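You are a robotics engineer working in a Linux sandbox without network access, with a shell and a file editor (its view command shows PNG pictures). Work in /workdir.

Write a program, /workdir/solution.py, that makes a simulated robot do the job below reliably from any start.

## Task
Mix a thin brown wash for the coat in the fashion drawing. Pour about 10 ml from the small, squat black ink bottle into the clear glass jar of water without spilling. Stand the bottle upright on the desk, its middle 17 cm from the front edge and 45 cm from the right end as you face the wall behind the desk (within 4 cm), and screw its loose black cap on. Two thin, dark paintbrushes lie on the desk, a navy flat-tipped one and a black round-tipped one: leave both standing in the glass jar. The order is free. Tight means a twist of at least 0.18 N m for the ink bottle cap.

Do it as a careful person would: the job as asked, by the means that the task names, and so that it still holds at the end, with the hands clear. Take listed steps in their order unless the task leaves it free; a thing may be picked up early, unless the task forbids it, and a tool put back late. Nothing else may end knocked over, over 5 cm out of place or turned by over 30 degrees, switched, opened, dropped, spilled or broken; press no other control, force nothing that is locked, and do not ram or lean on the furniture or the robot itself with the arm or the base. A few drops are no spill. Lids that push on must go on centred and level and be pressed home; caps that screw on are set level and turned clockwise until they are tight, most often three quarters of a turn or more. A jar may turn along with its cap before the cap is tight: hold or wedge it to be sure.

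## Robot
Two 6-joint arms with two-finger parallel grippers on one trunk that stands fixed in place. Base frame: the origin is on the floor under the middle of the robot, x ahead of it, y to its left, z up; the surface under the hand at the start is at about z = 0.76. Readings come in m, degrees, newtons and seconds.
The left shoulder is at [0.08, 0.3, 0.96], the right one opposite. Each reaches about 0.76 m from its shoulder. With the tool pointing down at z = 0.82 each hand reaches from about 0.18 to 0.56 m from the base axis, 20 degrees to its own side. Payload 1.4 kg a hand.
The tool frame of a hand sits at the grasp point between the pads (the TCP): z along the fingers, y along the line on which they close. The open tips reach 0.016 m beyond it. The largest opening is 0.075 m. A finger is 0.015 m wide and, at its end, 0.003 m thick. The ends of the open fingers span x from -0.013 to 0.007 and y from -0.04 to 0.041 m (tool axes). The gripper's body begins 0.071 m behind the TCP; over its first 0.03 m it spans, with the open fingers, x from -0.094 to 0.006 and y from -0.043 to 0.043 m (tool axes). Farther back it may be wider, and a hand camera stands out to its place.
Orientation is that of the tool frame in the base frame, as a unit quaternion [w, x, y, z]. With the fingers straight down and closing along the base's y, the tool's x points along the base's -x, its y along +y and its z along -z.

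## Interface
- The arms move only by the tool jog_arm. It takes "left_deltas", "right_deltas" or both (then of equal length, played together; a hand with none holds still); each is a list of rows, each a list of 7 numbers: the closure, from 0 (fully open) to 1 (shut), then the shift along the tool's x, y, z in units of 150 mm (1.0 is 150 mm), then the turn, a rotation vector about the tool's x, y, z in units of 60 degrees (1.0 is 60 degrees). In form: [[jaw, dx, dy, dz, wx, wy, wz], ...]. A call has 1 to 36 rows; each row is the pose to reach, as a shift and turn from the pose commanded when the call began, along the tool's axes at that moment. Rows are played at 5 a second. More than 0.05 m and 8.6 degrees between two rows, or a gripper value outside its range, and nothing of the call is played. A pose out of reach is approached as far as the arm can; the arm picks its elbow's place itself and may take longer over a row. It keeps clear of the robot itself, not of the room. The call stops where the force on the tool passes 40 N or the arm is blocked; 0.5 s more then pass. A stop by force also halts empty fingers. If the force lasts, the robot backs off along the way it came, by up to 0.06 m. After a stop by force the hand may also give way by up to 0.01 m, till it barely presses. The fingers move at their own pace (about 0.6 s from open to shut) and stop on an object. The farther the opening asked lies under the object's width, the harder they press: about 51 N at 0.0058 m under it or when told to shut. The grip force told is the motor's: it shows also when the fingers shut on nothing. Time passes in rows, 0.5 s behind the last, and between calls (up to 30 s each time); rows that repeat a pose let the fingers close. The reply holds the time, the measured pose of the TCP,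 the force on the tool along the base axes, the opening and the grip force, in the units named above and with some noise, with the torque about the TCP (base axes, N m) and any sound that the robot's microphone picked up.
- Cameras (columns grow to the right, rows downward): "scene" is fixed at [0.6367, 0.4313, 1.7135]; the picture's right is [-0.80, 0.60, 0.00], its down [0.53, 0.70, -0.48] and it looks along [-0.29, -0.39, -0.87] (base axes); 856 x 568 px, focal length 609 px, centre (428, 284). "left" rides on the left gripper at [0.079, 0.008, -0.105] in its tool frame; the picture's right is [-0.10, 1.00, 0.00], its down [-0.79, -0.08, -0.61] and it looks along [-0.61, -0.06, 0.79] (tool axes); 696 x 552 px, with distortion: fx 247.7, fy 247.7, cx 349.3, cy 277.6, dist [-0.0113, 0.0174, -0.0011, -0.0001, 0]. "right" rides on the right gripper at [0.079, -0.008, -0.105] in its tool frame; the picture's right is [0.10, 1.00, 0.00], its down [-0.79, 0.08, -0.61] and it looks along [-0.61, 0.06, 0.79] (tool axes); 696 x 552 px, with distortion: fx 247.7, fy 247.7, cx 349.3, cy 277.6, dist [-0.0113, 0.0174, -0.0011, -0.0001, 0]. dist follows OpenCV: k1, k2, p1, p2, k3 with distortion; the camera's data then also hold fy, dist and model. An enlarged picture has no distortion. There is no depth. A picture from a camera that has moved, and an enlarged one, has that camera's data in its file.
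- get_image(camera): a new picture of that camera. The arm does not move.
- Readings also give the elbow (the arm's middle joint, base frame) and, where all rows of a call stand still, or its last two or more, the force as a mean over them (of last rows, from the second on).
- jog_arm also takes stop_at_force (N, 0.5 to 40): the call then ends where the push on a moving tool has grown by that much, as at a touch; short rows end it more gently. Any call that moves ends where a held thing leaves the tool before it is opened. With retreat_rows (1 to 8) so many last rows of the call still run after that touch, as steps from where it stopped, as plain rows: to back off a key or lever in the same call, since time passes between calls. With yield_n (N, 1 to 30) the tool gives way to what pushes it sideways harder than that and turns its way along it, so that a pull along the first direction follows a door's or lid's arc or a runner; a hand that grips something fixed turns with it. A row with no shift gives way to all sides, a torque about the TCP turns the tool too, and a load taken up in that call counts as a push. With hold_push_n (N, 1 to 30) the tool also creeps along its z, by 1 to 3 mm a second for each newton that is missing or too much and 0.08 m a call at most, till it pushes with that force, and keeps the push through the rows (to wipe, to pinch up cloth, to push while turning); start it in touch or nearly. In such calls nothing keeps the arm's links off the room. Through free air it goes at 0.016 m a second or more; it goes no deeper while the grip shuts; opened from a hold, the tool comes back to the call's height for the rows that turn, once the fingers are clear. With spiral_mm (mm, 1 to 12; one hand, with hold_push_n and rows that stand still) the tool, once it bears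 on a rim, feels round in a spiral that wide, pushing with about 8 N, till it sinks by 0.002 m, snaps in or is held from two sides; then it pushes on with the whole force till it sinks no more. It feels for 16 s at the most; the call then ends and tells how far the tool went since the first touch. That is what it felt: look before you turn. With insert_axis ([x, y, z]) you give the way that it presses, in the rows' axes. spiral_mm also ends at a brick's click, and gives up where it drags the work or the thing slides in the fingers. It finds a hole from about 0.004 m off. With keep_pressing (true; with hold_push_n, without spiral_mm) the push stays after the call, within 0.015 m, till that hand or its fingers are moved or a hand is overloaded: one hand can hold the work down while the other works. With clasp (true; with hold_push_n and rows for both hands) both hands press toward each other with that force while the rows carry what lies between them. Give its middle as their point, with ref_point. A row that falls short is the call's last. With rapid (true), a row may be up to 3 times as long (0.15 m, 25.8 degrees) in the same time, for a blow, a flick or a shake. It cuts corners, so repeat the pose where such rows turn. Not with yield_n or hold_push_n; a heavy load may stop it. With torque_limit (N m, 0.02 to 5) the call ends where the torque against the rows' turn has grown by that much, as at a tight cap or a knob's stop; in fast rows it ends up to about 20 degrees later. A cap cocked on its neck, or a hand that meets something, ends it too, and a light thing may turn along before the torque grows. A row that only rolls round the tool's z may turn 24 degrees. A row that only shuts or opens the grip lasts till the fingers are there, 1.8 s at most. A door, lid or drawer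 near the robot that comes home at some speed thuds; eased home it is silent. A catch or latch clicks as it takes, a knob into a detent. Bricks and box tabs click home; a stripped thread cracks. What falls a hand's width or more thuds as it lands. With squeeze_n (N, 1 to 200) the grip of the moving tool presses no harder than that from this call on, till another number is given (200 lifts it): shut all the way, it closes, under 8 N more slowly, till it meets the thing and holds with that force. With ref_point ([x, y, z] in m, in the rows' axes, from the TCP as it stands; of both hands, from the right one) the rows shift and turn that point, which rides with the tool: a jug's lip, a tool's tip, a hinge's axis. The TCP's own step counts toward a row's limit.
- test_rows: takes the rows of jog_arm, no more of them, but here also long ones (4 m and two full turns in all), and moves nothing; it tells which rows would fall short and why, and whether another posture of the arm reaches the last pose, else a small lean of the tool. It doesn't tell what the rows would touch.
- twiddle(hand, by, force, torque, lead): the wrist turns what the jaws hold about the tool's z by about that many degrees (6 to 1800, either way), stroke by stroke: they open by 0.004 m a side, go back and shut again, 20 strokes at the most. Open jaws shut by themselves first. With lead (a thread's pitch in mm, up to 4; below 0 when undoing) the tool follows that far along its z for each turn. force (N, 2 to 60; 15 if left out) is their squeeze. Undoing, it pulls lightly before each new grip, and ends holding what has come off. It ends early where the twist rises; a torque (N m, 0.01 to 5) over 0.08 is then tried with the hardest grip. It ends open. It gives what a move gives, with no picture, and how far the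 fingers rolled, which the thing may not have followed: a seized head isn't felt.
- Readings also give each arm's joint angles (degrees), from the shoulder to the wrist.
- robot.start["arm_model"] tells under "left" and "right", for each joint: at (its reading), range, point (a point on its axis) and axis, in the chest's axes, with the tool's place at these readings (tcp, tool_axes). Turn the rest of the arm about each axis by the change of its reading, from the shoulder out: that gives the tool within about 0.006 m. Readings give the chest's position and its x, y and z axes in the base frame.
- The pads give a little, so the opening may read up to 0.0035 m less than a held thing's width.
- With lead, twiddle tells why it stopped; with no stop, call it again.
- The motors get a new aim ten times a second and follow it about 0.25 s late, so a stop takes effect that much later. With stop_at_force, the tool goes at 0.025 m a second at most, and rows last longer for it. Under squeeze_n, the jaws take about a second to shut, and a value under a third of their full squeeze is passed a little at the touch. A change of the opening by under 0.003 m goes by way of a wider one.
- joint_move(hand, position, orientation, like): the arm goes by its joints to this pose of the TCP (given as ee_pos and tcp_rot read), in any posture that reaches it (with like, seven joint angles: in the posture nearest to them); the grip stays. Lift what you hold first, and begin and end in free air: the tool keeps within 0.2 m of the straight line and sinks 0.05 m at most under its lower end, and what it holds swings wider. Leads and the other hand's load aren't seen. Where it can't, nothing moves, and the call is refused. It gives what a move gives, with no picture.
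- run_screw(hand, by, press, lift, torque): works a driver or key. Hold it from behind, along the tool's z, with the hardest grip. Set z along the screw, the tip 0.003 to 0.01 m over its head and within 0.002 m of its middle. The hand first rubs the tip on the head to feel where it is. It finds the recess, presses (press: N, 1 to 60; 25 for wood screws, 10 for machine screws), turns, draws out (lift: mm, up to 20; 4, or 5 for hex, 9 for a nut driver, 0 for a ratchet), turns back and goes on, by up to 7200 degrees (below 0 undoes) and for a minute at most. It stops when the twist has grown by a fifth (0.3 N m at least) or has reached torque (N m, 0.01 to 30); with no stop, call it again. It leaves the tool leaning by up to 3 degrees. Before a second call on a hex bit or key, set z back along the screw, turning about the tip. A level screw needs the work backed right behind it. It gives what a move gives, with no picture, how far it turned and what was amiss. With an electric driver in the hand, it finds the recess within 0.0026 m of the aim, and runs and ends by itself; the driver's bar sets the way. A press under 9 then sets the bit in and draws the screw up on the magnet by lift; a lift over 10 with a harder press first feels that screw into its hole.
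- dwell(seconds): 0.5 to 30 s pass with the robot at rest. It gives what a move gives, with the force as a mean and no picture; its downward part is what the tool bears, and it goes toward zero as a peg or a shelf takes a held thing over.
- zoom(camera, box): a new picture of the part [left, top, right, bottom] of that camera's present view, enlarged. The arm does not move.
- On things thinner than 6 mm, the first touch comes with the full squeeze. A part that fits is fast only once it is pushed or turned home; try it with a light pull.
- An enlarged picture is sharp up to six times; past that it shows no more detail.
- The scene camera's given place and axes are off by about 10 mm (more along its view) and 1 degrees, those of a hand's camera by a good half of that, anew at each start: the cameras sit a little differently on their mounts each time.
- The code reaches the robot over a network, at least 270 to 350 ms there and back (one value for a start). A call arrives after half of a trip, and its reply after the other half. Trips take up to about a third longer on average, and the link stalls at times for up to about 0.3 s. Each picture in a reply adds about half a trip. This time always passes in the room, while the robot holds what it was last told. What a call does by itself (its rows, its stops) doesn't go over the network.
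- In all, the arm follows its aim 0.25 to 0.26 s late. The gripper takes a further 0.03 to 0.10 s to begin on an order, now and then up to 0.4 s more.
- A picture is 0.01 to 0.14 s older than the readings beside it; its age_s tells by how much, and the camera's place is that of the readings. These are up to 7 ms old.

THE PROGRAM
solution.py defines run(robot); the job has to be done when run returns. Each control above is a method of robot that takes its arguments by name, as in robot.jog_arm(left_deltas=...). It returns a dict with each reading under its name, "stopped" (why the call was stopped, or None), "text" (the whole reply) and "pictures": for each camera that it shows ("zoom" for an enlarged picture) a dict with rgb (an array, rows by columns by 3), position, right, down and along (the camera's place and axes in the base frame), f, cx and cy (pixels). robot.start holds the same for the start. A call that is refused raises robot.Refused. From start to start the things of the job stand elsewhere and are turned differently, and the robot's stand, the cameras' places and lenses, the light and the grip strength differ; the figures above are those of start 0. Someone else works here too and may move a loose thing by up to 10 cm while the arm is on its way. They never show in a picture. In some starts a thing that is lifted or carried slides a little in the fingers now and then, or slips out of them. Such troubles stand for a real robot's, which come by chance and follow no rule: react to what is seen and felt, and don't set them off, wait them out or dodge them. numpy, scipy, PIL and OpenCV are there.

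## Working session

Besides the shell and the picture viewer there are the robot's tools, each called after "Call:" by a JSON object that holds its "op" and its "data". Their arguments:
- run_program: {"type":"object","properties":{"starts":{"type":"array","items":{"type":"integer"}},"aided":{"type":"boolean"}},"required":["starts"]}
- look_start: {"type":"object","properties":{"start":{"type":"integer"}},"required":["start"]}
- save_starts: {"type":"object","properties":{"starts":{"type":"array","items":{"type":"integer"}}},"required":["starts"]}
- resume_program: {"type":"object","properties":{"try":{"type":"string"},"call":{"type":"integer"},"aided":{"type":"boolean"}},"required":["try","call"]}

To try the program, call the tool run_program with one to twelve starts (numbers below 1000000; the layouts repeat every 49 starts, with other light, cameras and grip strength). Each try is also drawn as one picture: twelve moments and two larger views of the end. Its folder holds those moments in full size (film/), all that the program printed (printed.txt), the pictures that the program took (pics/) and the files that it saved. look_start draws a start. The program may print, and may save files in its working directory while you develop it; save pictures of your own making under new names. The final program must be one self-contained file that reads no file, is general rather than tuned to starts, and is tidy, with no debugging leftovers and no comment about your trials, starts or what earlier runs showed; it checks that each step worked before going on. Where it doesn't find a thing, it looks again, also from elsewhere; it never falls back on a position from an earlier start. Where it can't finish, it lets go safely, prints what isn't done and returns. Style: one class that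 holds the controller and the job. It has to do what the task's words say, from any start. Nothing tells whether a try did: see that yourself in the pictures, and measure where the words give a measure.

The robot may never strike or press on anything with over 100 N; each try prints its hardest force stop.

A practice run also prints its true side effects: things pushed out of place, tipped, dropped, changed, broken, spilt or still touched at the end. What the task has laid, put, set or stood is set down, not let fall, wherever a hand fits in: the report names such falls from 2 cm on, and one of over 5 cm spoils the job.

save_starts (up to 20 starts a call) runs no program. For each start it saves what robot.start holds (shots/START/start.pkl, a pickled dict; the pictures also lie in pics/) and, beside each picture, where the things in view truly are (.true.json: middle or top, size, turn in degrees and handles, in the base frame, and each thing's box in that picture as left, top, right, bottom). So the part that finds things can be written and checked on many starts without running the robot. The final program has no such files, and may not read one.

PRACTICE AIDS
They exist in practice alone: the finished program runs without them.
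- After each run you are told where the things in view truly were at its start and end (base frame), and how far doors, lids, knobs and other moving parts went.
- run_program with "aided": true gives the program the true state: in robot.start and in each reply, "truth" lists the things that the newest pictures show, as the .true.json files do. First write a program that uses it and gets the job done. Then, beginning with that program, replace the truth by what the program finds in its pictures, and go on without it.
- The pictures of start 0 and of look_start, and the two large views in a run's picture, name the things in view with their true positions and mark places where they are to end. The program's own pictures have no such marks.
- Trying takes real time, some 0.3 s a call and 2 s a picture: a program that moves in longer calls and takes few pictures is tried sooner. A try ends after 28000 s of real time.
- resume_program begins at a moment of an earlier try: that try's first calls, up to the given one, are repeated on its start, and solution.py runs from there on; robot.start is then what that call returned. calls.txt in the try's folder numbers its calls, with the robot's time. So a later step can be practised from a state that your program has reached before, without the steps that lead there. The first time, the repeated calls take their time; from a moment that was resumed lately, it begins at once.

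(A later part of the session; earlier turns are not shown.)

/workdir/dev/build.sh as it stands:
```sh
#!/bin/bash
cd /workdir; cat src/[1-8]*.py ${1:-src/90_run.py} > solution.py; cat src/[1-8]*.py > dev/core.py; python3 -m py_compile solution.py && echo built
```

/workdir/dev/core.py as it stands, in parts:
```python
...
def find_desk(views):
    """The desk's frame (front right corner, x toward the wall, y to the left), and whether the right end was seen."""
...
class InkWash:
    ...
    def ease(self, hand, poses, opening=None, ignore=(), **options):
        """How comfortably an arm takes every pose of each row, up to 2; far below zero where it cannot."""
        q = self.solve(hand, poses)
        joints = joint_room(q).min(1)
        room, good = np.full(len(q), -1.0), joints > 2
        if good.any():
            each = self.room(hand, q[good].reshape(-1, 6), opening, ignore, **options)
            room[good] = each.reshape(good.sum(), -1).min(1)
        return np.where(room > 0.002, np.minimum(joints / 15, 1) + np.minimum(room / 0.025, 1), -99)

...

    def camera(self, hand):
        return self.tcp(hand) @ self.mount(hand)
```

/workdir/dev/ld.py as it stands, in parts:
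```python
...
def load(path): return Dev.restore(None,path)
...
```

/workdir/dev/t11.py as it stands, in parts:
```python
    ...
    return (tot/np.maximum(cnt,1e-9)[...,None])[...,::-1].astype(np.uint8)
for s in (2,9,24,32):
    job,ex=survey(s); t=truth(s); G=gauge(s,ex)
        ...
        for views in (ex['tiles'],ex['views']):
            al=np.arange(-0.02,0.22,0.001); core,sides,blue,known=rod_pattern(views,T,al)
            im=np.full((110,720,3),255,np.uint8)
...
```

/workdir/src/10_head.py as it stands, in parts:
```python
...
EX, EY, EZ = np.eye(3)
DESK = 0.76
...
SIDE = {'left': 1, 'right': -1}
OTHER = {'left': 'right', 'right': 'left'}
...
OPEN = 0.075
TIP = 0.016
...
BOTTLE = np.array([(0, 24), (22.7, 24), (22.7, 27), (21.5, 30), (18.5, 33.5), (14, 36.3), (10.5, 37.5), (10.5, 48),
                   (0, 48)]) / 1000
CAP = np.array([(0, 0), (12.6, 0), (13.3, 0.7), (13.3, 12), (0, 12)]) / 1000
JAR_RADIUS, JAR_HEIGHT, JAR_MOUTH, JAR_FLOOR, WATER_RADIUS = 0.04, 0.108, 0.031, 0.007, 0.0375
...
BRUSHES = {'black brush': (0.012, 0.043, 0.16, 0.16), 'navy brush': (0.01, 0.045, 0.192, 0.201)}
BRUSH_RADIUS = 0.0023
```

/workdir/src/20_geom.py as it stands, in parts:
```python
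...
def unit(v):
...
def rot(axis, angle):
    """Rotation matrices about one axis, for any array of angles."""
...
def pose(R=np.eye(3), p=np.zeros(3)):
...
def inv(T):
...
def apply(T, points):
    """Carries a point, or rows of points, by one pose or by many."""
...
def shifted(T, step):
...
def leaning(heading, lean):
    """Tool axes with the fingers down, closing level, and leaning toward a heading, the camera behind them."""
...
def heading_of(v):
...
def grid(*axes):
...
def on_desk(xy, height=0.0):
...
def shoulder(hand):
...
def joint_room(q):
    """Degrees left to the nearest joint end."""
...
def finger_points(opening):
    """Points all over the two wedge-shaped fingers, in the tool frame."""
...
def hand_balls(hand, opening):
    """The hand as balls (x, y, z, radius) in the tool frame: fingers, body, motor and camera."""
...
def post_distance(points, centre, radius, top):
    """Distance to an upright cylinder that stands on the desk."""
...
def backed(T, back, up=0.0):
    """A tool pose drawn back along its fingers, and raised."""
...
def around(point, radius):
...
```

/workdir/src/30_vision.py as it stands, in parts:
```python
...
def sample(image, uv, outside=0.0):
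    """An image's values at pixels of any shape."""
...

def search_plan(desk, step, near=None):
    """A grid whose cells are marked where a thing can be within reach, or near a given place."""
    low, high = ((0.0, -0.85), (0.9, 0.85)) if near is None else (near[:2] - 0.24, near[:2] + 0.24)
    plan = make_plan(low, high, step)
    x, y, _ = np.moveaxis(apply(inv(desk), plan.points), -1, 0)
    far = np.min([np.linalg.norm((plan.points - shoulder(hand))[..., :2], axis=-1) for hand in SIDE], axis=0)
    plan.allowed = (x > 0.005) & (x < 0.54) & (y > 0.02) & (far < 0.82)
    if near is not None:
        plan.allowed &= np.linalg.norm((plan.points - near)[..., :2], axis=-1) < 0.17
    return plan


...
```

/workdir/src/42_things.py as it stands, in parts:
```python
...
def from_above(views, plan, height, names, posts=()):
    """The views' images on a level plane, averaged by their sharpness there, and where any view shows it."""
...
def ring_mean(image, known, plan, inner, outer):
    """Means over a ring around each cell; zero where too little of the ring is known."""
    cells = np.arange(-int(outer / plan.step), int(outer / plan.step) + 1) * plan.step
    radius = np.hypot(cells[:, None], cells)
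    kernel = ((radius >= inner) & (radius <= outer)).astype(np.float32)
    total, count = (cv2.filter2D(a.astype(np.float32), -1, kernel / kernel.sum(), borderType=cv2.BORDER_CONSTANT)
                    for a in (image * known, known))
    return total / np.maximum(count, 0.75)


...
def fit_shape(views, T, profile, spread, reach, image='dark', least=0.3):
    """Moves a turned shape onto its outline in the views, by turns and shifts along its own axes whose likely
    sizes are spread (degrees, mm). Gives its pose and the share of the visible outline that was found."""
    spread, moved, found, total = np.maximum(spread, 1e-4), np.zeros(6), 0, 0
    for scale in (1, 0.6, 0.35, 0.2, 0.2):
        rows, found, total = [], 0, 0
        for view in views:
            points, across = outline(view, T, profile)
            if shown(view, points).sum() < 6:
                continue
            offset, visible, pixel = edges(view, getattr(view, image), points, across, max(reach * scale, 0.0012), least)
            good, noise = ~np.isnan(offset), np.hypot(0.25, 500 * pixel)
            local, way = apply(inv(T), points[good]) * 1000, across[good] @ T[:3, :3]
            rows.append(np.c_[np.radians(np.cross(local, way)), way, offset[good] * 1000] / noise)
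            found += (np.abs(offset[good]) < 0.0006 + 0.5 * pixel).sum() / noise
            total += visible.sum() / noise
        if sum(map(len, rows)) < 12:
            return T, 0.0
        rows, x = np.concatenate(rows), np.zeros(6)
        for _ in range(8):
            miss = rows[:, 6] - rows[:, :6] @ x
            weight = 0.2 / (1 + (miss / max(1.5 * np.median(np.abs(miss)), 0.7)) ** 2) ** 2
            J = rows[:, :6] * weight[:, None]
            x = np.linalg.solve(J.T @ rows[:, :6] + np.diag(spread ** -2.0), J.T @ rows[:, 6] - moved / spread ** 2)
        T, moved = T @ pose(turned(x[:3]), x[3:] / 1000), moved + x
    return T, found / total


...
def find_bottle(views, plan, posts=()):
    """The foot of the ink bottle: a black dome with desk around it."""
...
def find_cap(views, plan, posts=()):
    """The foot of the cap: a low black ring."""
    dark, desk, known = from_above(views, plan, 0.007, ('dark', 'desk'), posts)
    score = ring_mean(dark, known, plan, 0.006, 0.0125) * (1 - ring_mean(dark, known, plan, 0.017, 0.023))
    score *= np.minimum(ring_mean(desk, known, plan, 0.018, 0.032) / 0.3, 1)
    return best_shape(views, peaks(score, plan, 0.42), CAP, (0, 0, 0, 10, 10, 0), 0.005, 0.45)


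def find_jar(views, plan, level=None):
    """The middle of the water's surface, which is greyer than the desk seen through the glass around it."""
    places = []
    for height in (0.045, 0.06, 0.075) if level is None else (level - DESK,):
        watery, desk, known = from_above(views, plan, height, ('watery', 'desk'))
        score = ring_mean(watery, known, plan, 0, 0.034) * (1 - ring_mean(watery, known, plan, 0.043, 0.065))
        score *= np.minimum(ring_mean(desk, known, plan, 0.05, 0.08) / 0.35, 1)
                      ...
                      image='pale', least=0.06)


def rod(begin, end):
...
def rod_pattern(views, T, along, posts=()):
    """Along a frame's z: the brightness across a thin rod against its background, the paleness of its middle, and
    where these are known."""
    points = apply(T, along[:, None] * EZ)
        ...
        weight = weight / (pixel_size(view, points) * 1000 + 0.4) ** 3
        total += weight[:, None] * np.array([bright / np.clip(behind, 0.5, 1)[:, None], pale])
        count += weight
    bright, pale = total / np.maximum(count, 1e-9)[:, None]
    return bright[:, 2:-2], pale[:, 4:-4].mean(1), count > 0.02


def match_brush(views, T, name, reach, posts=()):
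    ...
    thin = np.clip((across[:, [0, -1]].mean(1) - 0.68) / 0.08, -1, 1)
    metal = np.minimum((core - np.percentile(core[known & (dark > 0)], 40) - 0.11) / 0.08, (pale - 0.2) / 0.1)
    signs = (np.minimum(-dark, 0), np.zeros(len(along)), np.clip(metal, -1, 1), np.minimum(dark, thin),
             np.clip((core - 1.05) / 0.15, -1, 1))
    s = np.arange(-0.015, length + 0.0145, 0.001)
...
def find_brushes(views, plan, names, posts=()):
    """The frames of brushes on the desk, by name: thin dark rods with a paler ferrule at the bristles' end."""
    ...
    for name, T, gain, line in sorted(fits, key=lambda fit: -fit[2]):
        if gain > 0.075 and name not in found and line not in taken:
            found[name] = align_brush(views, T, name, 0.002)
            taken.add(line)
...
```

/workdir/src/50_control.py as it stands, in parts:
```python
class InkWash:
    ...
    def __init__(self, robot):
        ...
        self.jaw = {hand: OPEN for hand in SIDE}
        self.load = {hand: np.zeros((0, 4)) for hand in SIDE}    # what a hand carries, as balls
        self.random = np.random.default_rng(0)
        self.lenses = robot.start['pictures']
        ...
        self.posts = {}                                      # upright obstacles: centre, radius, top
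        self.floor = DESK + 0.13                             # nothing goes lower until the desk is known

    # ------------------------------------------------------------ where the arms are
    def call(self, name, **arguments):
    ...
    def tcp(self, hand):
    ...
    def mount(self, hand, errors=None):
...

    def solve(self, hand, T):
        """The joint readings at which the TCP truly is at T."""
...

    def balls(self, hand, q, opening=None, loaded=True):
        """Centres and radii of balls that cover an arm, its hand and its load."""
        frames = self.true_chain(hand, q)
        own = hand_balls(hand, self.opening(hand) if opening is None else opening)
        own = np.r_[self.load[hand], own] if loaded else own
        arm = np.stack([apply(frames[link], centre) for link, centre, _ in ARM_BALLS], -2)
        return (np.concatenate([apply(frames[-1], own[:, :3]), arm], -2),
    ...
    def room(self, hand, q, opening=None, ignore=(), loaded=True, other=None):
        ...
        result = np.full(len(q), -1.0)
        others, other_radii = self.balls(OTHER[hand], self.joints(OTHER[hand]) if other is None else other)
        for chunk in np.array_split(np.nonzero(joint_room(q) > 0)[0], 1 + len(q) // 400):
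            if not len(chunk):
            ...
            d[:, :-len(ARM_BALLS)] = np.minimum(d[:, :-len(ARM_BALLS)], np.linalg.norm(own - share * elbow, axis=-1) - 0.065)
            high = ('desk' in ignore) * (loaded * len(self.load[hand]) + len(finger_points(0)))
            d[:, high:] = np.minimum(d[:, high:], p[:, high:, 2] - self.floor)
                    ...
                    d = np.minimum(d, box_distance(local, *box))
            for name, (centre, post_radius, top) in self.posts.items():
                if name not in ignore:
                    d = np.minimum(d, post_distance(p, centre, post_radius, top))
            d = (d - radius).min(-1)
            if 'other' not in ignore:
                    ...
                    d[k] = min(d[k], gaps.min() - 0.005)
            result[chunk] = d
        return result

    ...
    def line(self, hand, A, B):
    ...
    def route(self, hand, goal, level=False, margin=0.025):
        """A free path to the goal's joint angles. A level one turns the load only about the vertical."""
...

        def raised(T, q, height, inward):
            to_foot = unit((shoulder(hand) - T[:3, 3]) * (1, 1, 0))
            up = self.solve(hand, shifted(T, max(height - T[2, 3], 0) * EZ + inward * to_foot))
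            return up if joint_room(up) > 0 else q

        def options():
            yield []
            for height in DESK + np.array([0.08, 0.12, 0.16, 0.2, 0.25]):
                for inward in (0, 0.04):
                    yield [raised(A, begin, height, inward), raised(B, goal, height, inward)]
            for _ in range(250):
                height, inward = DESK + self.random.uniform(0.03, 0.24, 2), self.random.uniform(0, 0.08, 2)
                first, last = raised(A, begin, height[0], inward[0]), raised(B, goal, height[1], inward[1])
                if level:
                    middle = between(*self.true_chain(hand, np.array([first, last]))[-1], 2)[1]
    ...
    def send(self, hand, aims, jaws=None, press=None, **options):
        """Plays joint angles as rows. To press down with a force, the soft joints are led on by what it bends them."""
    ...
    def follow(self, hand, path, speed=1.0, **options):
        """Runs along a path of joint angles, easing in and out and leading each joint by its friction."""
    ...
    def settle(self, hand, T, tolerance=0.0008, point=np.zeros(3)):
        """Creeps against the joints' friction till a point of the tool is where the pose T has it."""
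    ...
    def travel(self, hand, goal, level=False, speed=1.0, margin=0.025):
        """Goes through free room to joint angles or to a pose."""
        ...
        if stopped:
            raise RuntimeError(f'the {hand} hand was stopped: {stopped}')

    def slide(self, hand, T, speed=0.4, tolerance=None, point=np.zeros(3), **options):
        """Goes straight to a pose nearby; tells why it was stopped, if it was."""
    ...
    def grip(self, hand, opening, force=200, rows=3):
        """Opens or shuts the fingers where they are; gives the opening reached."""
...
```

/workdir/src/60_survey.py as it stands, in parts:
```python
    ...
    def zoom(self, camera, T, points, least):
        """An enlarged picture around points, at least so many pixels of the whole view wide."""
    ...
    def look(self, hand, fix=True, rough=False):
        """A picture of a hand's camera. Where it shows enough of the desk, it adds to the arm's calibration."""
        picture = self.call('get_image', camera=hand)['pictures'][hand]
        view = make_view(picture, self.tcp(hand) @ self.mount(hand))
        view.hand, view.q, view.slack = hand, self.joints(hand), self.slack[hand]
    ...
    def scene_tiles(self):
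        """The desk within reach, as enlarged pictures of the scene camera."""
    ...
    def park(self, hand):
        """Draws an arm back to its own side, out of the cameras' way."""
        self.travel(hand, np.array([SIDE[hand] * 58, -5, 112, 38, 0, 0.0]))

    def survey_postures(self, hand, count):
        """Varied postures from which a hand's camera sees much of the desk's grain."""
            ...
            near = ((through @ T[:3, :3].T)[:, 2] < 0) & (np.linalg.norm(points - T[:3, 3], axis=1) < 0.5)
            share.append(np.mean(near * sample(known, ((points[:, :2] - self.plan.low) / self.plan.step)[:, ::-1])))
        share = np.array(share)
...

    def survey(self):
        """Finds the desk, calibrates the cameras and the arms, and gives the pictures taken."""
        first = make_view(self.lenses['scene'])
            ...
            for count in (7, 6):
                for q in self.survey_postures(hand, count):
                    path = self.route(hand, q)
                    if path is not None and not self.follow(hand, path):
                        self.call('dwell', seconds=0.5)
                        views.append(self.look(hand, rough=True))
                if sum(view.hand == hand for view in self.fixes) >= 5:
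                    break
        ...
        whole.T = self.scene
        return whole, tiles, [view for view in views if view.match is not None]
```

```bash
cd /workdir && python3 - <<'E'
p='src/42_things.py'; s=open(p).read()
s=s.replace("""        total += weight[:, None] * np.array([bright / np.clip(behind, 0.5, 1)[:, None], pale])
        count += weight
    bright, pale = total / np.maximum(count, 1e-9)[:, None]
    return bright[:, 2:-2], pale[:, 4:-4].mean(1), count > 0.02
""","""        total += weight[:, None] * np.array([bright / np.maximum(behind, 0.5)[:, None], pale])
        count += weight
    bright, pale = total / np.maximum(count, 1e-9)[:, None]
    return bright[:, 2:-2], pale[:, 4:-4].mean(1) - pale[:, [0, -1]].max(1), count > 0.02
""").replace("the paleness of its middle, and\n    where these are known","how much paler its middle is,\n    and where these are known")
s=s.replace("""    metal = np.minimum((core - np.percentile(core[known & (dark > 0)], 40) - 0.11) / 0.08, (pale - 0.2) / 0.1)
""","""    metal = np.minimum((core - np.percentile(core[known & (dark > 0)], 40) - 0.11) / 0.08,
                       np.maximum(pale - 0.25, 0.72 - core) / 0.1)
""").replace("np.clip((core - 1.05) / 0.15, -1, 1))","np.clip((core - 1.2) / 0.15, -1, 1))")
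open(p,'w').write(s)
E
dev/build.sh dev/empty.py;dev/py dev/t8.py
```

```text
built
0 all n [-1.  0.] -0.2 b [2. 0.] 0.4  8.3s n186(0.17,0.67) b138(0.15,0.87) b117(0.18,0.67) n111(0.15,0.87)
0 til n [9. 0.] -0.2 b [3. 0.] 0.3  2.5s n143(0.18,0.67) b139(0.15,0.87) b122(0.16,0.67) n116(0.15,0.87) b105(0.48,0.64)
9 all n [ 4. -2.] -0.0 b [7. 0.] 0.2  8.0s n209(0.17,0.67) b162(0.16,0.87) b135(0.17,0.67) n132(0.15,0.87) n110(0.53,0.94) b96(0.53,0.94)
9 til n [ 4. -2.] 0.0 b [7. 0.] 0.6  2.6s n185(0.17,0.67) b159(0.16,0.86) n125(0.14,0.86) n115(0.54,0.94) b110(0.18,0.67) b98(0.53,0.94)
2 all n [-1.  0.] -0.1 b [4. 0.] 0.0  9.0s n209(0.17,0.67) b153(0.15,0.87) b132(0.17,0.67) n123(0.15,0.87) b31(0.43,0.62)
2 til n [-0.  0.] -0.1 b [4. 0.] 0.0  2.2s n207(0.17,0.67) b158(0.14,0.67) b149(0.15,0.87) n127(0.15,0.87) b29(0.39,0.51) n29(0.47,0.62)
15 all n [-1. -2.] 0.1 b [ 2. -2.] 0.5  8.7s n186(0.17,0.67) b134(0.17,0.67) b121(0.15,0.87) n106(0.14,0.87)
15 til n [-3. -2.] 0.1 b [ 2. -2.] 0.3  1.9s n170(0.17,0.67) b162(0.16,0.67) b125(0.15,0.87) n110(0.14,0.87)
19 all n [-0. -1.] 0.1 b [ 3. -1.] 0.7  8.5s n195(0.17,0.67) b131(0.17,0.67) b124(0.15,0.87) b54(0.35,0.56) b45(0.50,0.12)
19 til n NONE b [ 217. -322.] -119.9  2.2s b146(0.50,0.62) n115(0.50,0.64)
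24 all n [ 1. -2.] 0.0 b [ 4. -2.] -0.1  9.3s n196(0.17,0.67) b150(0.15,0.87) b128(0.17,0.67) n122(0.14,0.87) b114(0.52,0.04) n70(0.52,0.04)
24 til n [ 1. -2.] -0.0 b [ 3. -2.] 0.9  2.6s n182(0.17,0.67) b138(0.15,0.87) b126(0.17,0.67) n105(0.14,0.87) n98(0.54,0.94) b92(0.54,0.94)
32 all n [-2. -5.] 0.1 b [ 0. -7.] 0.7  6.7s n204(0.17,0.66) b138(0.17,0.66) b138(0.16,0.86) n108(0.15,0.86)
32 til n [-3. -4.] -0.0 b [ 1. -7.] 0.5  1.1s n210(0.17,0.66) b134(0.16,0.86) b134(0.17,0.66) n130(-0.04,0.67) n125(0.15,0.86) b103(-0.04,0.67)
35 all n [0. 0.] -0.1 b [4. 0.] 0.2  8.7s n209(0.17,0.67) b133(0.17,0.67) b133(0.15,0.87) n106(0.14,0.87) b24(0.38,0.51)
35 til n [0. 0.] -0.1 b [-3.  0.] 0.2  2.4s n185(0.17,0.67) b163(0.15,0.67) b122(0.15,0.87) n102(0.15,0.87) b79(0.30,0.43) b22(0.34,0.08)
43 all n [ 2. -2.] 0.3 b [ 4. -1.] 0.5  8.5s n196(0.17,0.67) b148(0.15,0.87) b132(0.17,0.67) b116(-0.02,0.67) b67(0.48,0.64) b33(0.48,0.63)
43 til n [ 4. -1.] 0.2 b [ 3. -1.] 0.8  2.8s b142(0.15,0.87) n123(0.17,0.67) b68(0.33,0.40) b45(0.38,0.50) n21(0.33,0.40)
47 all n [-1. -0.] -0.0 b [ 2. -0.] 0.2  8.7s n207(0.17,0.67) b155(0.14,0.67) b148(0.15,0.87) n121(0.15,0.87) b113(0.48,0.63)
47 til n [-2. -0.] -0.0 b [ 2. -0.] 0.2  2.5s n169(0.17,0.67) b160(0.16,0.67) b145(0.15,0.87) n119(0.15,0.87) b50(0.38,0.50)
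```

```bash
cd /workdir && sed -i 's/for s in (2,9,24,32)/for s in (19,0)/' dev/t11.py && sed -i 's/core,sides,blue,known=rod_pattern(views,T,al)/ac,blue,known=rod_pattern(views,T,al); core=ac[:,1:-1].min(1); sides=ac[:,[0,-1]].mean(1)/' dev/t11.py && dev/py dev/t11.py
```

```text
(no output)
```

View /workdir/view/a.png

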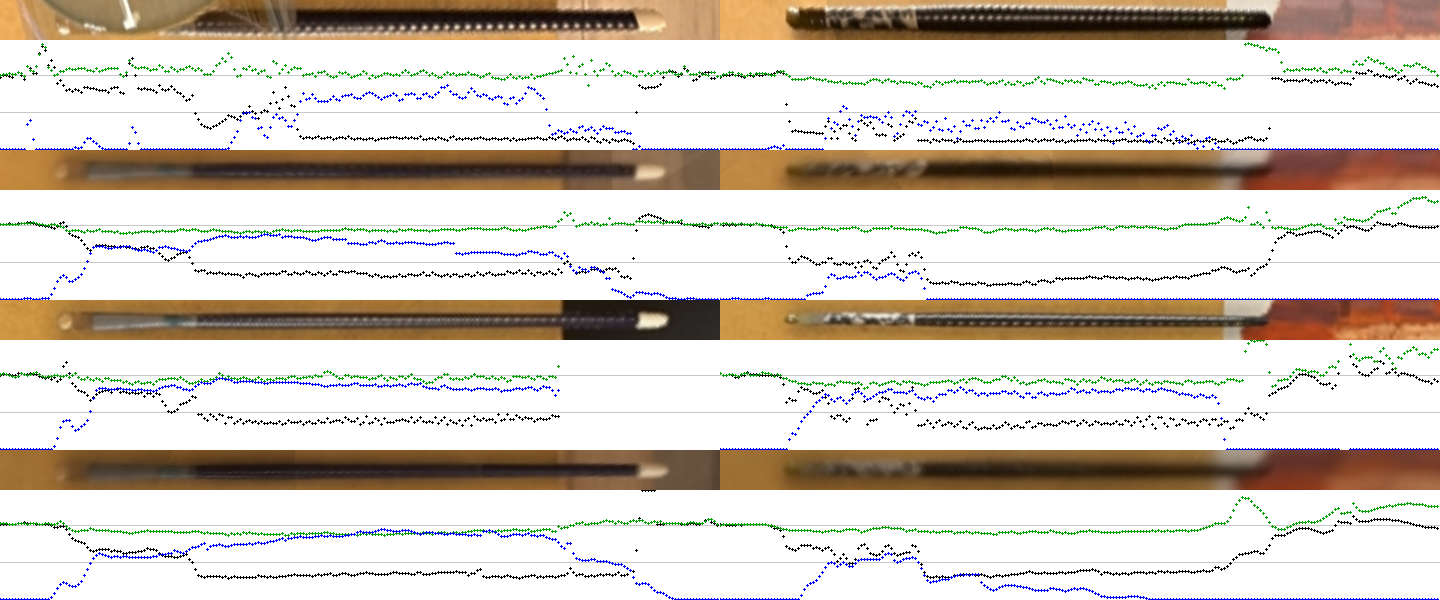

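```bash
cd /workdir && python3 - <<'E'
def sub(p,*pairs):
    s=open(p).read()
    for a,b in pairs:
        assert a in s,(p,a)
        s=s.replace(a,b)
    open(p,'w').write(s)
sub('src/42_things.py',
("(core - np.percentile(core[known & (dark > 0)], 40) - 0.11) / 0.08","(core - 1.25 * np.percentile(core[known & (dark > 0)], 40) - 0.02) / 0.07"),
("        if gain > 0.075 and name not in found and line not in taken:\n","        within = sample(plan.allowed, cells(plan, apply(T, [(0, 0, 0.02), (0, 0, 0.06)]))).all()\n        if gain > 0.075 and within and name not in found and line not in taken:\n"),
("""def find_jar(views, plan, level=None):""","""def find_jar(views, plan, level=None, guesses=()):"""),
("    places = []\n    for height in (0.045","    places = list(guesses)\n    for height in (0.045"),
("""    cells = np.arange(-int(outer / plan.step), int(outer / plan.step) + 1) * plan.step
    radius = np.hypot(cells[:, None], cells)
""","""    steps = np.arange(-int(outer / plan.step), int(outer / plan.step) + 1) * plan.step
    radius = np.hypot(steps[:, None], steps)
"""),
("            total += visible.sum() / noise\n","            total += max(visible.sum(), 0.4 * len(points)) / noise\n"),
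("""    \"\"\"The foot of the cap: a low black ring.\"\"\"
    dark, desk, known = from_above(views, plan, 0.007, ('dark', 'desk'), posts)""","""    \"\"\"The foot of the cap: a low black ring.\"\"\"
    dark, desk, known = from_above(views, plan, 0.007, ('dark', 'desk'), posts)"""),
)
sub('src/30_vision.py',
("""def search_plan(desk, step, near=None):""","""def cells(plan, points):
    \"\"\"Where points lie in an image on a grid, as its pixels.\"\"\"
    return ((points[..., :2] - plan.low) / plan.step)[..., ::-1]


def search_plan(desk, step, near=None, depth=0.54):"""),
("(x < 0.54)","(x < depth)"))
sub('src/60_survey.py',
("((points[:, :2] - self.plan.low) / self.plan.step)[:, ::-1]","cells(self.plan, points)"),
("""                for q in self.survey_postures(hand, count):
                    path = self.route(hand, q)
                    if path is not None and not self.follow(hand, path):
                        self.call('dwell', seconds=0.5)
                        views.append(self.look(hand, rough=True))
""","""                views += self.tour(hand, count, rough=True)
"""),
("""    def survey(self):
        \"\"\"Finds the desk, calibrates the cameras and the arms, and gives the pictures taken.\"\"\"""","""    def tour(self, hand, count, rough=False):
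        \"\"\"Pictures of a hand's camera from all over the desk.\"\"\"
        views = []
        for q in self.survey_postures(hand, count):
            path = self.route(hand, q)
            if path is not None and not self.follow(hand, path):
                self.call('dwell', seconds=0.5)
                views.append(self.look(hand, rough=rough))
        return views

    def survey(self):
        \"\"\"Finds the desk, calibrates the cameras and the arms, and gives the pictures taken.\"\"\""""),
("""        return whole, tiles, [view for view in views if view.match is not None]""","""        views = tiles + [view for view in views if view.match is not None]
        self.desk, complete = find_desk([whole] + views)
        for hand in ('right', 'left'):
            if not complete:
                self.desk, complete = find_desk([whole] + views + self.tour(hand, 8))
                self.park(hand)
        return views"""),
("self.tcp(hand) @ self.mount(hand))","self.camera(hand))"),
("""        self.travel(hand, np.array([SIDE[hand] * 58, -5, 112, 38, 0, 0.0]))""","""        parked = np.array([SIDE[hand] * 58, -5, 112, 38, 0, 0.0])
        if np.abs(self.joints(hand) - parked).max() > 3:
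            self.jaw[hand] = self.jaw[hand] if self.held[hand] else OPEN
            self.travel(hand, parked)"""),
)
sub('src/50_control.py',
("""    def solve(self, hand, T):""","""    def camera(self, hand):
        return self.tcp(hand) @ self.mount(hand)

    def solve(self, hand, T):"""),
("""        self.load = {hand: np.zeros((0, 4)) for hand in SIDE}    # what a hand carries, as balls
""","""        self.held = {hand: None for hand in SIDE}            # a thing's name and its pose in the tool frame
"""),
("""        self.floor = DESK + 0.13                             # nothing goes lower until the desk is known
""","""        self.floor = HIGH_FLOOR
        self.where = {}                                      # the poses of the things on the desk
        self.level = None                                    # the height of the water's surface
        self.gaps = None                                     # the distance to clutter, on the grid
        self.done = set()
"""),
("""    def balls(self, hand, q, opening=None, loaded=True):""","""    def load(self, hand, loaded=True):
        \"\"\"What a hand carries, as balls in the tool frame.\"\"\"
        if not (loaded and self.held[hand]):
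            return np.zeros((0, 4))
        balls = COVERS[self.held[hand].name]
        return np.c_[apply(self.held[hand].T, balls[:, :1] * EZ), balls[:, 1]]

    def balls(self, hand, q, opening=None, loaded=True):"""),
("""        own = hand_balls(hand, self.opening(hand) if opening is None else opening)
        own = np.r_[self.load[hand], own] if loaded else own
""","""        own = np.r_[self.load(hand, loaded), hand_balls(hand, self.opening(hand) if opening is None else opening)]
"""),
("""        others, other_radii = self.balls(OTHER[hand], self.joints(OTHER[hand]) if other is None else other)
""","""        others, other_radii = self.balls(OTHER[hand], self.joints(OTHER[hand]) if other is None else other, None, loaded)
"""),
("(loaded * len(self.load[hand]) + len(finger_points(0)))","(len(self.load(hand, loaded)) + len(finger_points(0)))"),
("""        def raised(T, q, height, inward):
            to_foot = unit((shoulder(hand) - T[:3, 3]) * (1, 1, 0))
            up = self.solve(hand, shifted(T, max(height - T[2, 3], 0) * EZ + inward * to_foot))
            return up if joint_room(up) > 0 else q

        def options():
            yield []
            for height in DESK + np.array([0.08, 0.12, 0.16, 0.2, 0.25]):
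                for inward in (0, 0.04):
                    yield [raised(A, begin, height, inward), raised(B, goal, height, inward)]
""","""        def raised(T, q, height, inward):
            to_foot = unit((shoulder(hand) - T[:3, 3]) * (1, 1, 0))
            for more in (0, 0.03, 0.06):
                up = self.solve(hand, shifted(T, max(height - T[2, 3], 0) * EZ + (inward + more) * to_foot))
                if joint_room(up) > 1:
                    return up
            return q

        def options():
            low = level or np.linalg.norm(B[:2, 3] - A[:2, 3]) < 0.08
            for height in DESK + np.array([0, 0.09, 0.13, 0.17, 0.21, 0.25] if low else [0.17, 0.21, 0.25, 0.13, 0.09, 0]):
                for inward in (0, 0.04):
                    yield [raised(A, begin, height, inward), raised(B, goal, height, inward)]
"""),
("""        \"\"\"A free path to the goal's joint angles. A level one turns the load only about the vertical.\"\"\"""",
"""        \"\"\"A free path to the goal's joint angles, above the jar's height if it can be. A level one stays low and
        turns the load only about the vertical.\"\"\""""),
("            result[chunk] = d\n","            result[chunk] = d\n"),
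("""            for name, (centre, post_radius, top) in self.posts.items():
                if name not in ignore:
                    d = np.minimum(d, post_distance(p, centre, post_radius, top))
""","""            for name, post in self.posts.items():
                if name not in ignore:
                    d = np.minimum(d, post_distance(p, *post))
"""),
)
sub('src/10_head.py',
("BRUSH_RADIUS = 0.0023\n","""BRUSH_RADIUS = 0.0023
BOTTLE_HEIGHT, CAPPED_HEIGHT, LIP = 0.048, 0.05, np.array([0.0095, 0, 0.048])
POSTS = {'jar': (0.042, DESK + 0.11), 'bottle': (0.024, DESK + 0.051), 'cap': (0.014, DESK + 0.012)}
# Balls (place along the thing's axis, radius) that cover a thing in the hand.
COVERS = {'bottle': np.array([(0.022, 0.032)]), 'cap': np.array([(0.006, 0.015)]),
          **{name: np.c_[np.linspace(0, sizes[3], 15), np.full(15, 0.004)] for name, sizes in BRUSHES.items()}}
HIGH_FLOOR, LOW_FLOOR = DESK + 0.13, DESK + 0.008    # how low the arms go before and after the things are known

# The job.
GOAL = np.array([0.17, 0.45, DESK])                  # the bottle's place in the desk's frame
POUR_TILT = 90.5                                     # at which about 10 ml have left the bottle
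TIGHT = 0.4                                          # N m as read, with the wrist's friction in it
"""))
E
cat > src/70_handle.py <<'E'

    # ------------------------------------------------------------ keeping track of the things

    def note(self, name, T):
        """Records where a thing stands or lies; None takes it off the desk."""
        self.where.pop(name, None)
        self.posts.pop(name, None)
        if T is not None:
            self.where[name] = T
            if name in POSTS:
                self.posts[name] = (T[:3, 3], *POSTS[name])

    def place(self, name):
        """Where a thing is; the desk is searched again if that is not known."""
        for _ in range(2):
            if name not in self.where:
                self.look_around()
        if name not in self.where:
            raise RuntimeError(f'the {name} is not to be seen')
        return self.where[name][:3, 3]

    def spot_jar(self, views, near=None):
        guesses = [] if near is None else [on_desk(near, self.level - DESK)]
        water = find_jar(views, search_plan(self.desk, 0.002, near), self.level, guesses)
        if water is not None:
            self.level = water[2]
            self.note('jar', pose(p=on_desk(water)))
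        return water is not None

    def take_stock(self, views):
        """Finds the things that the job still needs, and maps the clutter around them."""
        self.where.clear()
        self.spot_jar(views)
        hiding = [(self.place('jar'), JAR_RADIUS + 0.003, self.level + 0.003)] if 'jar' in self.where else []
        bottle = find_bottle(views, search_plan(self.desk, 0.002), hiding)
        if bottle is not None:
            self.note('bottle', pose(p=bottle))
            hiding.append(self.posts['bottle'])
        if 'cap on' not in self.done:
            self.note('cap', find_cap(views, search_plan(self.desk, 0.001), hiding))
        lying_about = [name for name in BRUSHES if name not in self.done]
        for name, T in find_brushes(views, search_plan(self.desk, 0.001, depth=0.44), lying_about, hiding).items():
            self.note(name, T)
        bare, known = from_above(views, self.plan, 0.004, ('desk',), hiding)
        x, y, _ = np.moveaxis(apply(inv(self.desk), self.plan.points), -1, 0)
        clutter = ndimage.binary_opening((bare < 0.5) & known)
        for centre, radius, _ in self.posts.values():
            clutter &= np.linalg.norm(self.plan.points - centre, axis=-1) > 1.2 * radius
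        self.gaps = ndimage.distance_transform_edt(~clutter & (x > 0) & (y > 0)).astype(np.float32) * self.plan.step
        self.floor = LOW_FLOOR

    def look_around(self):
        """Searches the desk with all three cameras."""
        for hand in SIDE:
            self.park(hand)
        self.floor = HIGH_FLOOR
        views = self.scene_tiles()
        for hand in SIDE:
            views += self.tour(hand, 5)
            self.park(hand)
        self.take_stock(views)

    def observe(self, hand, point):
        """A picture of a point from above, taken by a free hand; as a list, empty if the hand cannot get there."""
        n = 3000
        R = leaning(self.random.uniform(-180, 180, n), self.random.uniform(-20, 50, n))
        sight = unit(np.c_[self.random.normal(0, 0.45, (n, 2)), -np.ones(n)])
        cameras = point - sight * self.random.uniform(0.2, 0.3, (n, 1))
        poses = pose(R, cameras - R @ self.mount(hand)[:3, 3])
        seen = apply(inv(poses @ self.mount(hand)), point)
        poses = poses[(np.abs(seen[:, 0]) < 0.7 * seen[:, 2]) & (np.abs(seen[:, 1] / seen[:, 2] + 0.45) < 0.25)]
        score = self.ease(hand, poses[:, None], least=0.03)
        if not len(score) or score.max() < 0:
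            return []
        self.travel(hand, poses[np.argmax(score)])
        self.call('dwell', seconds=0.5)
        return [self.look(hand)]

    def confirm_jar(self, helper):
        """Looks whether the jar still stands where it did; tells how far it has been moved."""
        before = self.place('jar')
        view = self.zoom('scene', self.scene, around(before + 0.06 * EZ, 0.15), 140)
        views = [] if view is None else [view]
        if not self.spot_jar(views, before):
            views += self.observe(helper, before + 0.06 * EZ)
            self.park(helper)
            if not self.spot_jar(views, before):
                raise RuntimeError('the jar is not where it was')
        return np.linalg.norm(self.place('jar') - before)

    def close_up(self, hand, name, T, spread, reach=0.006):
        """A thing's pose as a hand's camera shows it enlarged; None if it is not about there."""
        balls = COVERS[name]
        corners = np.concatenate([around(apply(T, along * EZ), radius + 0.015) for along, radius in balls])
        view = self.zoom(hand, self.camera(hand), corners, 116)
        if view is None:
            return None
        shape = rod(*BRUSHES[name][1:3]) if name in BRUSHES else {'bottle': BOTTLE, 'cap': CAP}[name]
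        T, support = fit_shape([view], T, shape, spread, reach, least=0.25)
        return T if support > 0.4 else None

    def recheck(self, hand, name):
        """Measures a thing on the desk anew from close by."""
        before = self.where[name]
        T = self.close_up(hand, name, before, (3, 0, 0, 0, 4, 1) if name in BRUSHES else (0, 0, 0, 5, 5, 1.5))
        if T is None or np.linalg.norm((T - before)[:3, 3]) > 0.012:
            raise RuntimeError(f'the {name} is not where it was')
        self.note(name, T)

    # ------------------------------------------------------------ choosing poses

    def ease(self, hand, poses, opening=None, ignore=(), least=0.002, **options):
        """How comfortably an arm takes every pose of each row, up to 2; far below zero where it cannot."""
        q = self.solve(hand, poses)
        joints = joint_room(q).min(1)
        room, good = np.full(len(q), -1.0), joints > 2
        if good.any():
            each = self.room(hand, q[good].reshape(-1, 6), opening, ignore, **options)
            room[good] = each.reshape(good.sum(), -1).min(1)
        return np.where(room > least, np.minimum(joints / 15, 1) + np.minimum(room / (least + 0.023), 1), -99)

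    def gap(self, points, ignore=()):
        """The free room on the desk around points."""
        gap = sample(self.gaps, cells(self.plan, points))
        for name, (centre, radius, _) in self.posts.items():
            if name not in ignore:
                gap = np.minimum(gap, np.linalg.norm((points - centre)[..., :2], axis=-1) - radius)
        return gap

    def best_grasp(self, hand, name, poses, opening, bonus=0.0):
        """The score of the best grasp, and that grasp; fingers that would come down on clutter count against it."""
        points = apply(poses, finger_points(opening))
        low = points[..., 2] < DESK + 0.011
        crowded = (low * np.clip(1 - self.gap(points, [name]) / 0.003, 0, 1)).sum(1) / np.maximum(low.sum(1), 1)
        score = self.ease(hand, np.stack([poses, hover(poses)], 1), opening, ('desk', name)) + bonus
        score -= 4 * crowded * (name not in BRUSHES)
        return score.max(), poses[np.argmax(score)]

    def best_stand(self, hand, held, spots, bonus):
        """The score of the best way to put a thing down on one of the spots, and the tool's pose for it."""
        index, heading = grid(np.arange(len(spots)), np.arange(-180, 180, 15.0))
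        poses = pose(rot(EZ, heading), spots[index] * (1, 1, 0)) @ held.rest @ inv(held.T)
        gap = self.gap(apply(poses @ held.T, COVERS[held.name][:, :1] * EZ), [held.name]) - COVERS[held.name][:, 1]
        rough = np.where(gap.min(1) > 0.002, np.minimum(joint_room(self.solve(hand, poses)) / 15, 1) + bonus[index], -99)
        best = np.argsort(-rough)[:400]
        score = self.ease(hand, np.stack([poses[best], hover(poses[best])], 1), held.width + 0.02,
                          ('desk', held.name), loaded=False)
        score += np.where(rough[best] > -9, bonus[index[best]] + np.minimum(gap[best].min(1) / 0.02, 1), -99)
        return score.max(), poses[best[np.argmax(score)]]

    def free_spots(self):
        spots = on_desk(np.stack(grid(np.arange(0.2, 0.62, 0.025), np.arange(-0.55, 0.55, 0.025)), -1))
        return spots[(self.gap(spots, ['bottle']) > 0.035) & (apply(inv(self.desk), spots)[:, 0] > 0.06)]

    def sweeps(self, hand, spots):
        """For a hand that turns a cap over each spot: the heading to begin at, and how far it can turn from there."""
        headings = heading_of(spots - shoulder(hand))[:, None] + np.arange(105, -106, -15)
        poses = pose(leaning(headings, 0 * headings), spots[:, None] + 0.058 * EZ).reshape(-1, 4, 4)
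        free = self.ease(hand, np.stack([poses, shifted(poses, 0.09 * EZ)], 1), 0.045, ('bottle', 'cap', 'other'),
                         0.012, loaded=False).reshape(headings.shape) > 0
        runs = free.astype(int)
        for k in range(runs.shape[1] - 2, -1, -1):
            runs[:, k] *= 1 + runs[:, k + 1]
        return headings[np.arange(len(spots)), runs.argmax(1)], 15.0 * (runs.max(1) - 1)

    def turning_spots(self, hand):
        """Spots where a hand can work on the bottle from above, and how good they are."""
        spots = self.free_spots()
        reach = np.linalg.norm((spots - shoulder(hand))[:, :2], axis=1)
        spots, reach = spots[reach < 0.48], reach[reach < 0.48]
        sweep = self.sweeps(hand, spots)[1]
        bonus = np.where(sweep >= 90, sweep / 70 - 5 * np.abs(reach - 0.37), -99)
        if 'cap' in self.where:
            bonus += 10 * np.minimum(np.linalg.norm(spots - self.place('cap'), axis=1) - 0.28, 0)
        return spots, bonus

    def best_meeting(self, hand, poses, takes, opening, bonus):
        """The row of poses of one hand that goes best with the other hand's taking hold, as its index."""
        other = OTHER[hand]
        q, p = self.solve(hand, poses), self.solve(other, np.stack([takes, backed(takes, 0.05)], 1))
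        rough = np.minimum(np.minimum(joint_room(q).min(1), joint_room(p).min(1)) / 15, 1)
        rough = np.where(rough > 0.2, rough + bonus, -99)
        best = np.argsort(-rough)[:300]
        room = np.minimum(self.room(hand, q[best].reshape(-1, 6), ignore=('other',)).reshape(len(best), -1).min(1),
                          self.room(other, p[best].reshape(-1, 6), opening, ('other',)).reshape(len(best), -1).min(1))
        score = rough[best] + np.where(room > 0.01, np.minimum(room / 0.03, 1), -99)
        for k in best[np.argsort(-score)[:np.sum(score > -9)]]:
            if min(self.room(other, p[k], opening, loaded=False, other=mine).min() for mine in q[k]) > 0.003:
                return k
        raise RuntimeError('the hands find no place to meet')

    # ------------------------------------------------------------ taking and leaving

    def hold(self, hand, name, T, width, squeeze, rest):
        """Shuts the fingers on a thing at T; rest is its pose when it lies or stands on the desk's origin."""
        reached = self.grip(hand, 0, squeeze, 7)
        if not max(width - 0.005, 0.0008) < reached < width + 0.003:
            self.grip(hand, min(width + 0.02, OPEN))
            raise RuntimeError(f'the {hand} hand has missed the {name}')
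        self.held[hand] = SimpleNamespace(name=name, T=inv(self.tcp(hand)) @ T, width=width, reached=reached, rest=rest)

    def holding(self, hand):
        """Whether a hand still has what it took."""
        if self.held[hand] and self.opening(hand) < max(0.4 * self.held[hand].reached, self.held[hand].reached - 0.008):
            self.held[hand] = None
        return self.held[hand] is not None

    def check_hold(self, hand):
        name = self.held[hand].name
        if not self.holding(hand):
            raise RuntimeError(f'the {name} has slipped out of the {hand} hand')

    def measure_held(self, hand):
        """Sees how a thing sits between the fingers: it can slide along them and swivel about their line."""
        self.check_hold(hand)
        held = self.held[hand]
        T = self.close_up(hand, held.name, self.tcp(hand) @ held.T, (0.3, 3, 0, 4, 0.5, 4), 0.008)
        if T is not None:
            held.T = inv(self.tcp(hand)) @ T
        return T is not None

    def approach(self, hand, name, grasp, opening):
        """Brings the fingers to a thing on the desk, looking again on the way; gives the pose to grasp it from."""
        relative = inv(self.where[name]) @ grasp
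        self.jaw[hand] = opening
        self.travel(hand, hover(grasp))
        self.settle(hand, hover(grasp), 0.002)
        self.look(hand)
        self.recheck(hand, name)
        self.shift(hand, shifted(self.where[name] @ relative, 0.004 * EZ), tolerance=0.0012)
        return self.where[name] @ relative

    def pick(self, hand, name, grasp, width, squeeze):
        opening = width + (0.012 if name in BRUSHES else 0.017)
        relative = inv(self.where[name]) @ grasp
        self.approach(hand, name, grasp, opening)
        if name not in BRUSHES:
            self.recheck(hand, name)
        T = self.where[name]
        self.shift(hand, T @ relative, 0.15, tolerance=0.0008, point=TIP * EZ)
        self.hold(hand, name, T, width, squeeze, shifted(T, -T[:3, 3] * (1, 1, 0)))
        self.note(name, None)
        self.shift(hand, hover(self.tcp(hand), 0.01), 0.3)
        self.check_hold(hand)

    def put(self, hand, spots, bonus):
        """Sets what a hand holds down on the best of the spots, and draws the hand back."""
        held = self.held[hand]
        score, T = self.best_stand(hand, held, spots, bonus)
        if score < -9:
            raise RuntimeError(f'the {hand} hand finds no place for the {held.name}')
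        self.travel(hand, hover(T), level=held.name == 'bottle', speed=0.7)
        self.shift(hand, shifted(T, 0.005 * EZ), 0.3, tolerance=0.0015)
        self.shift(hand, shifted(T, -0.001 * EZ), 0.1)
        self.bear_down(hand, 4)
        self.bear_down(hand, 0.5)
        self.check_hold(hand)
        rest = self.tcp(hand) @ held.T
        self.let_go(hand)
        self.note(held.name, shifted(pose(rot(EZ, heading_of(rest[:3, 1]) - heading_of(held.rest[:3, 1]))) @ held.rest,
                                     rest[:3, 3] * (1, 1, 0)))
        self.shift(hand, hover(self.tcp(hand)))

    def bear_down(self, hand, force):
        """Changes the force with which a hand presses down; it eases off where it has got to."""
        aim = self.aim[hand] if force > self.press[hand] else self.joints(hand)
        self.send(hand, [aim] * (3 + int(abs(force - self.press[hand]) / 4)), press=force)

    def let_go(self, hand):
        self.grip(hand, min(self.held[hand].width + 0.022, OPEN), rows=4)
        self.held[hand] = None
        if self.press[hand]:
            self.bear_down(hand, 0)

    def shift(self, hand, T, speed=0.4, **options):
        stopped = self.slide(hand, T, speed, **options)
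        if stopped:
            raise RuntimeError(f'the {hand} hand was stopped: {stopped}')
E
cat >> src/20_geom.py <<'E'


def hover(T, more=0.0):
    """Where a hand waits before it closes in on the desk."""
    return backed(T, 0.04, 0.02 + more)
E
```

```text
(no output)
```

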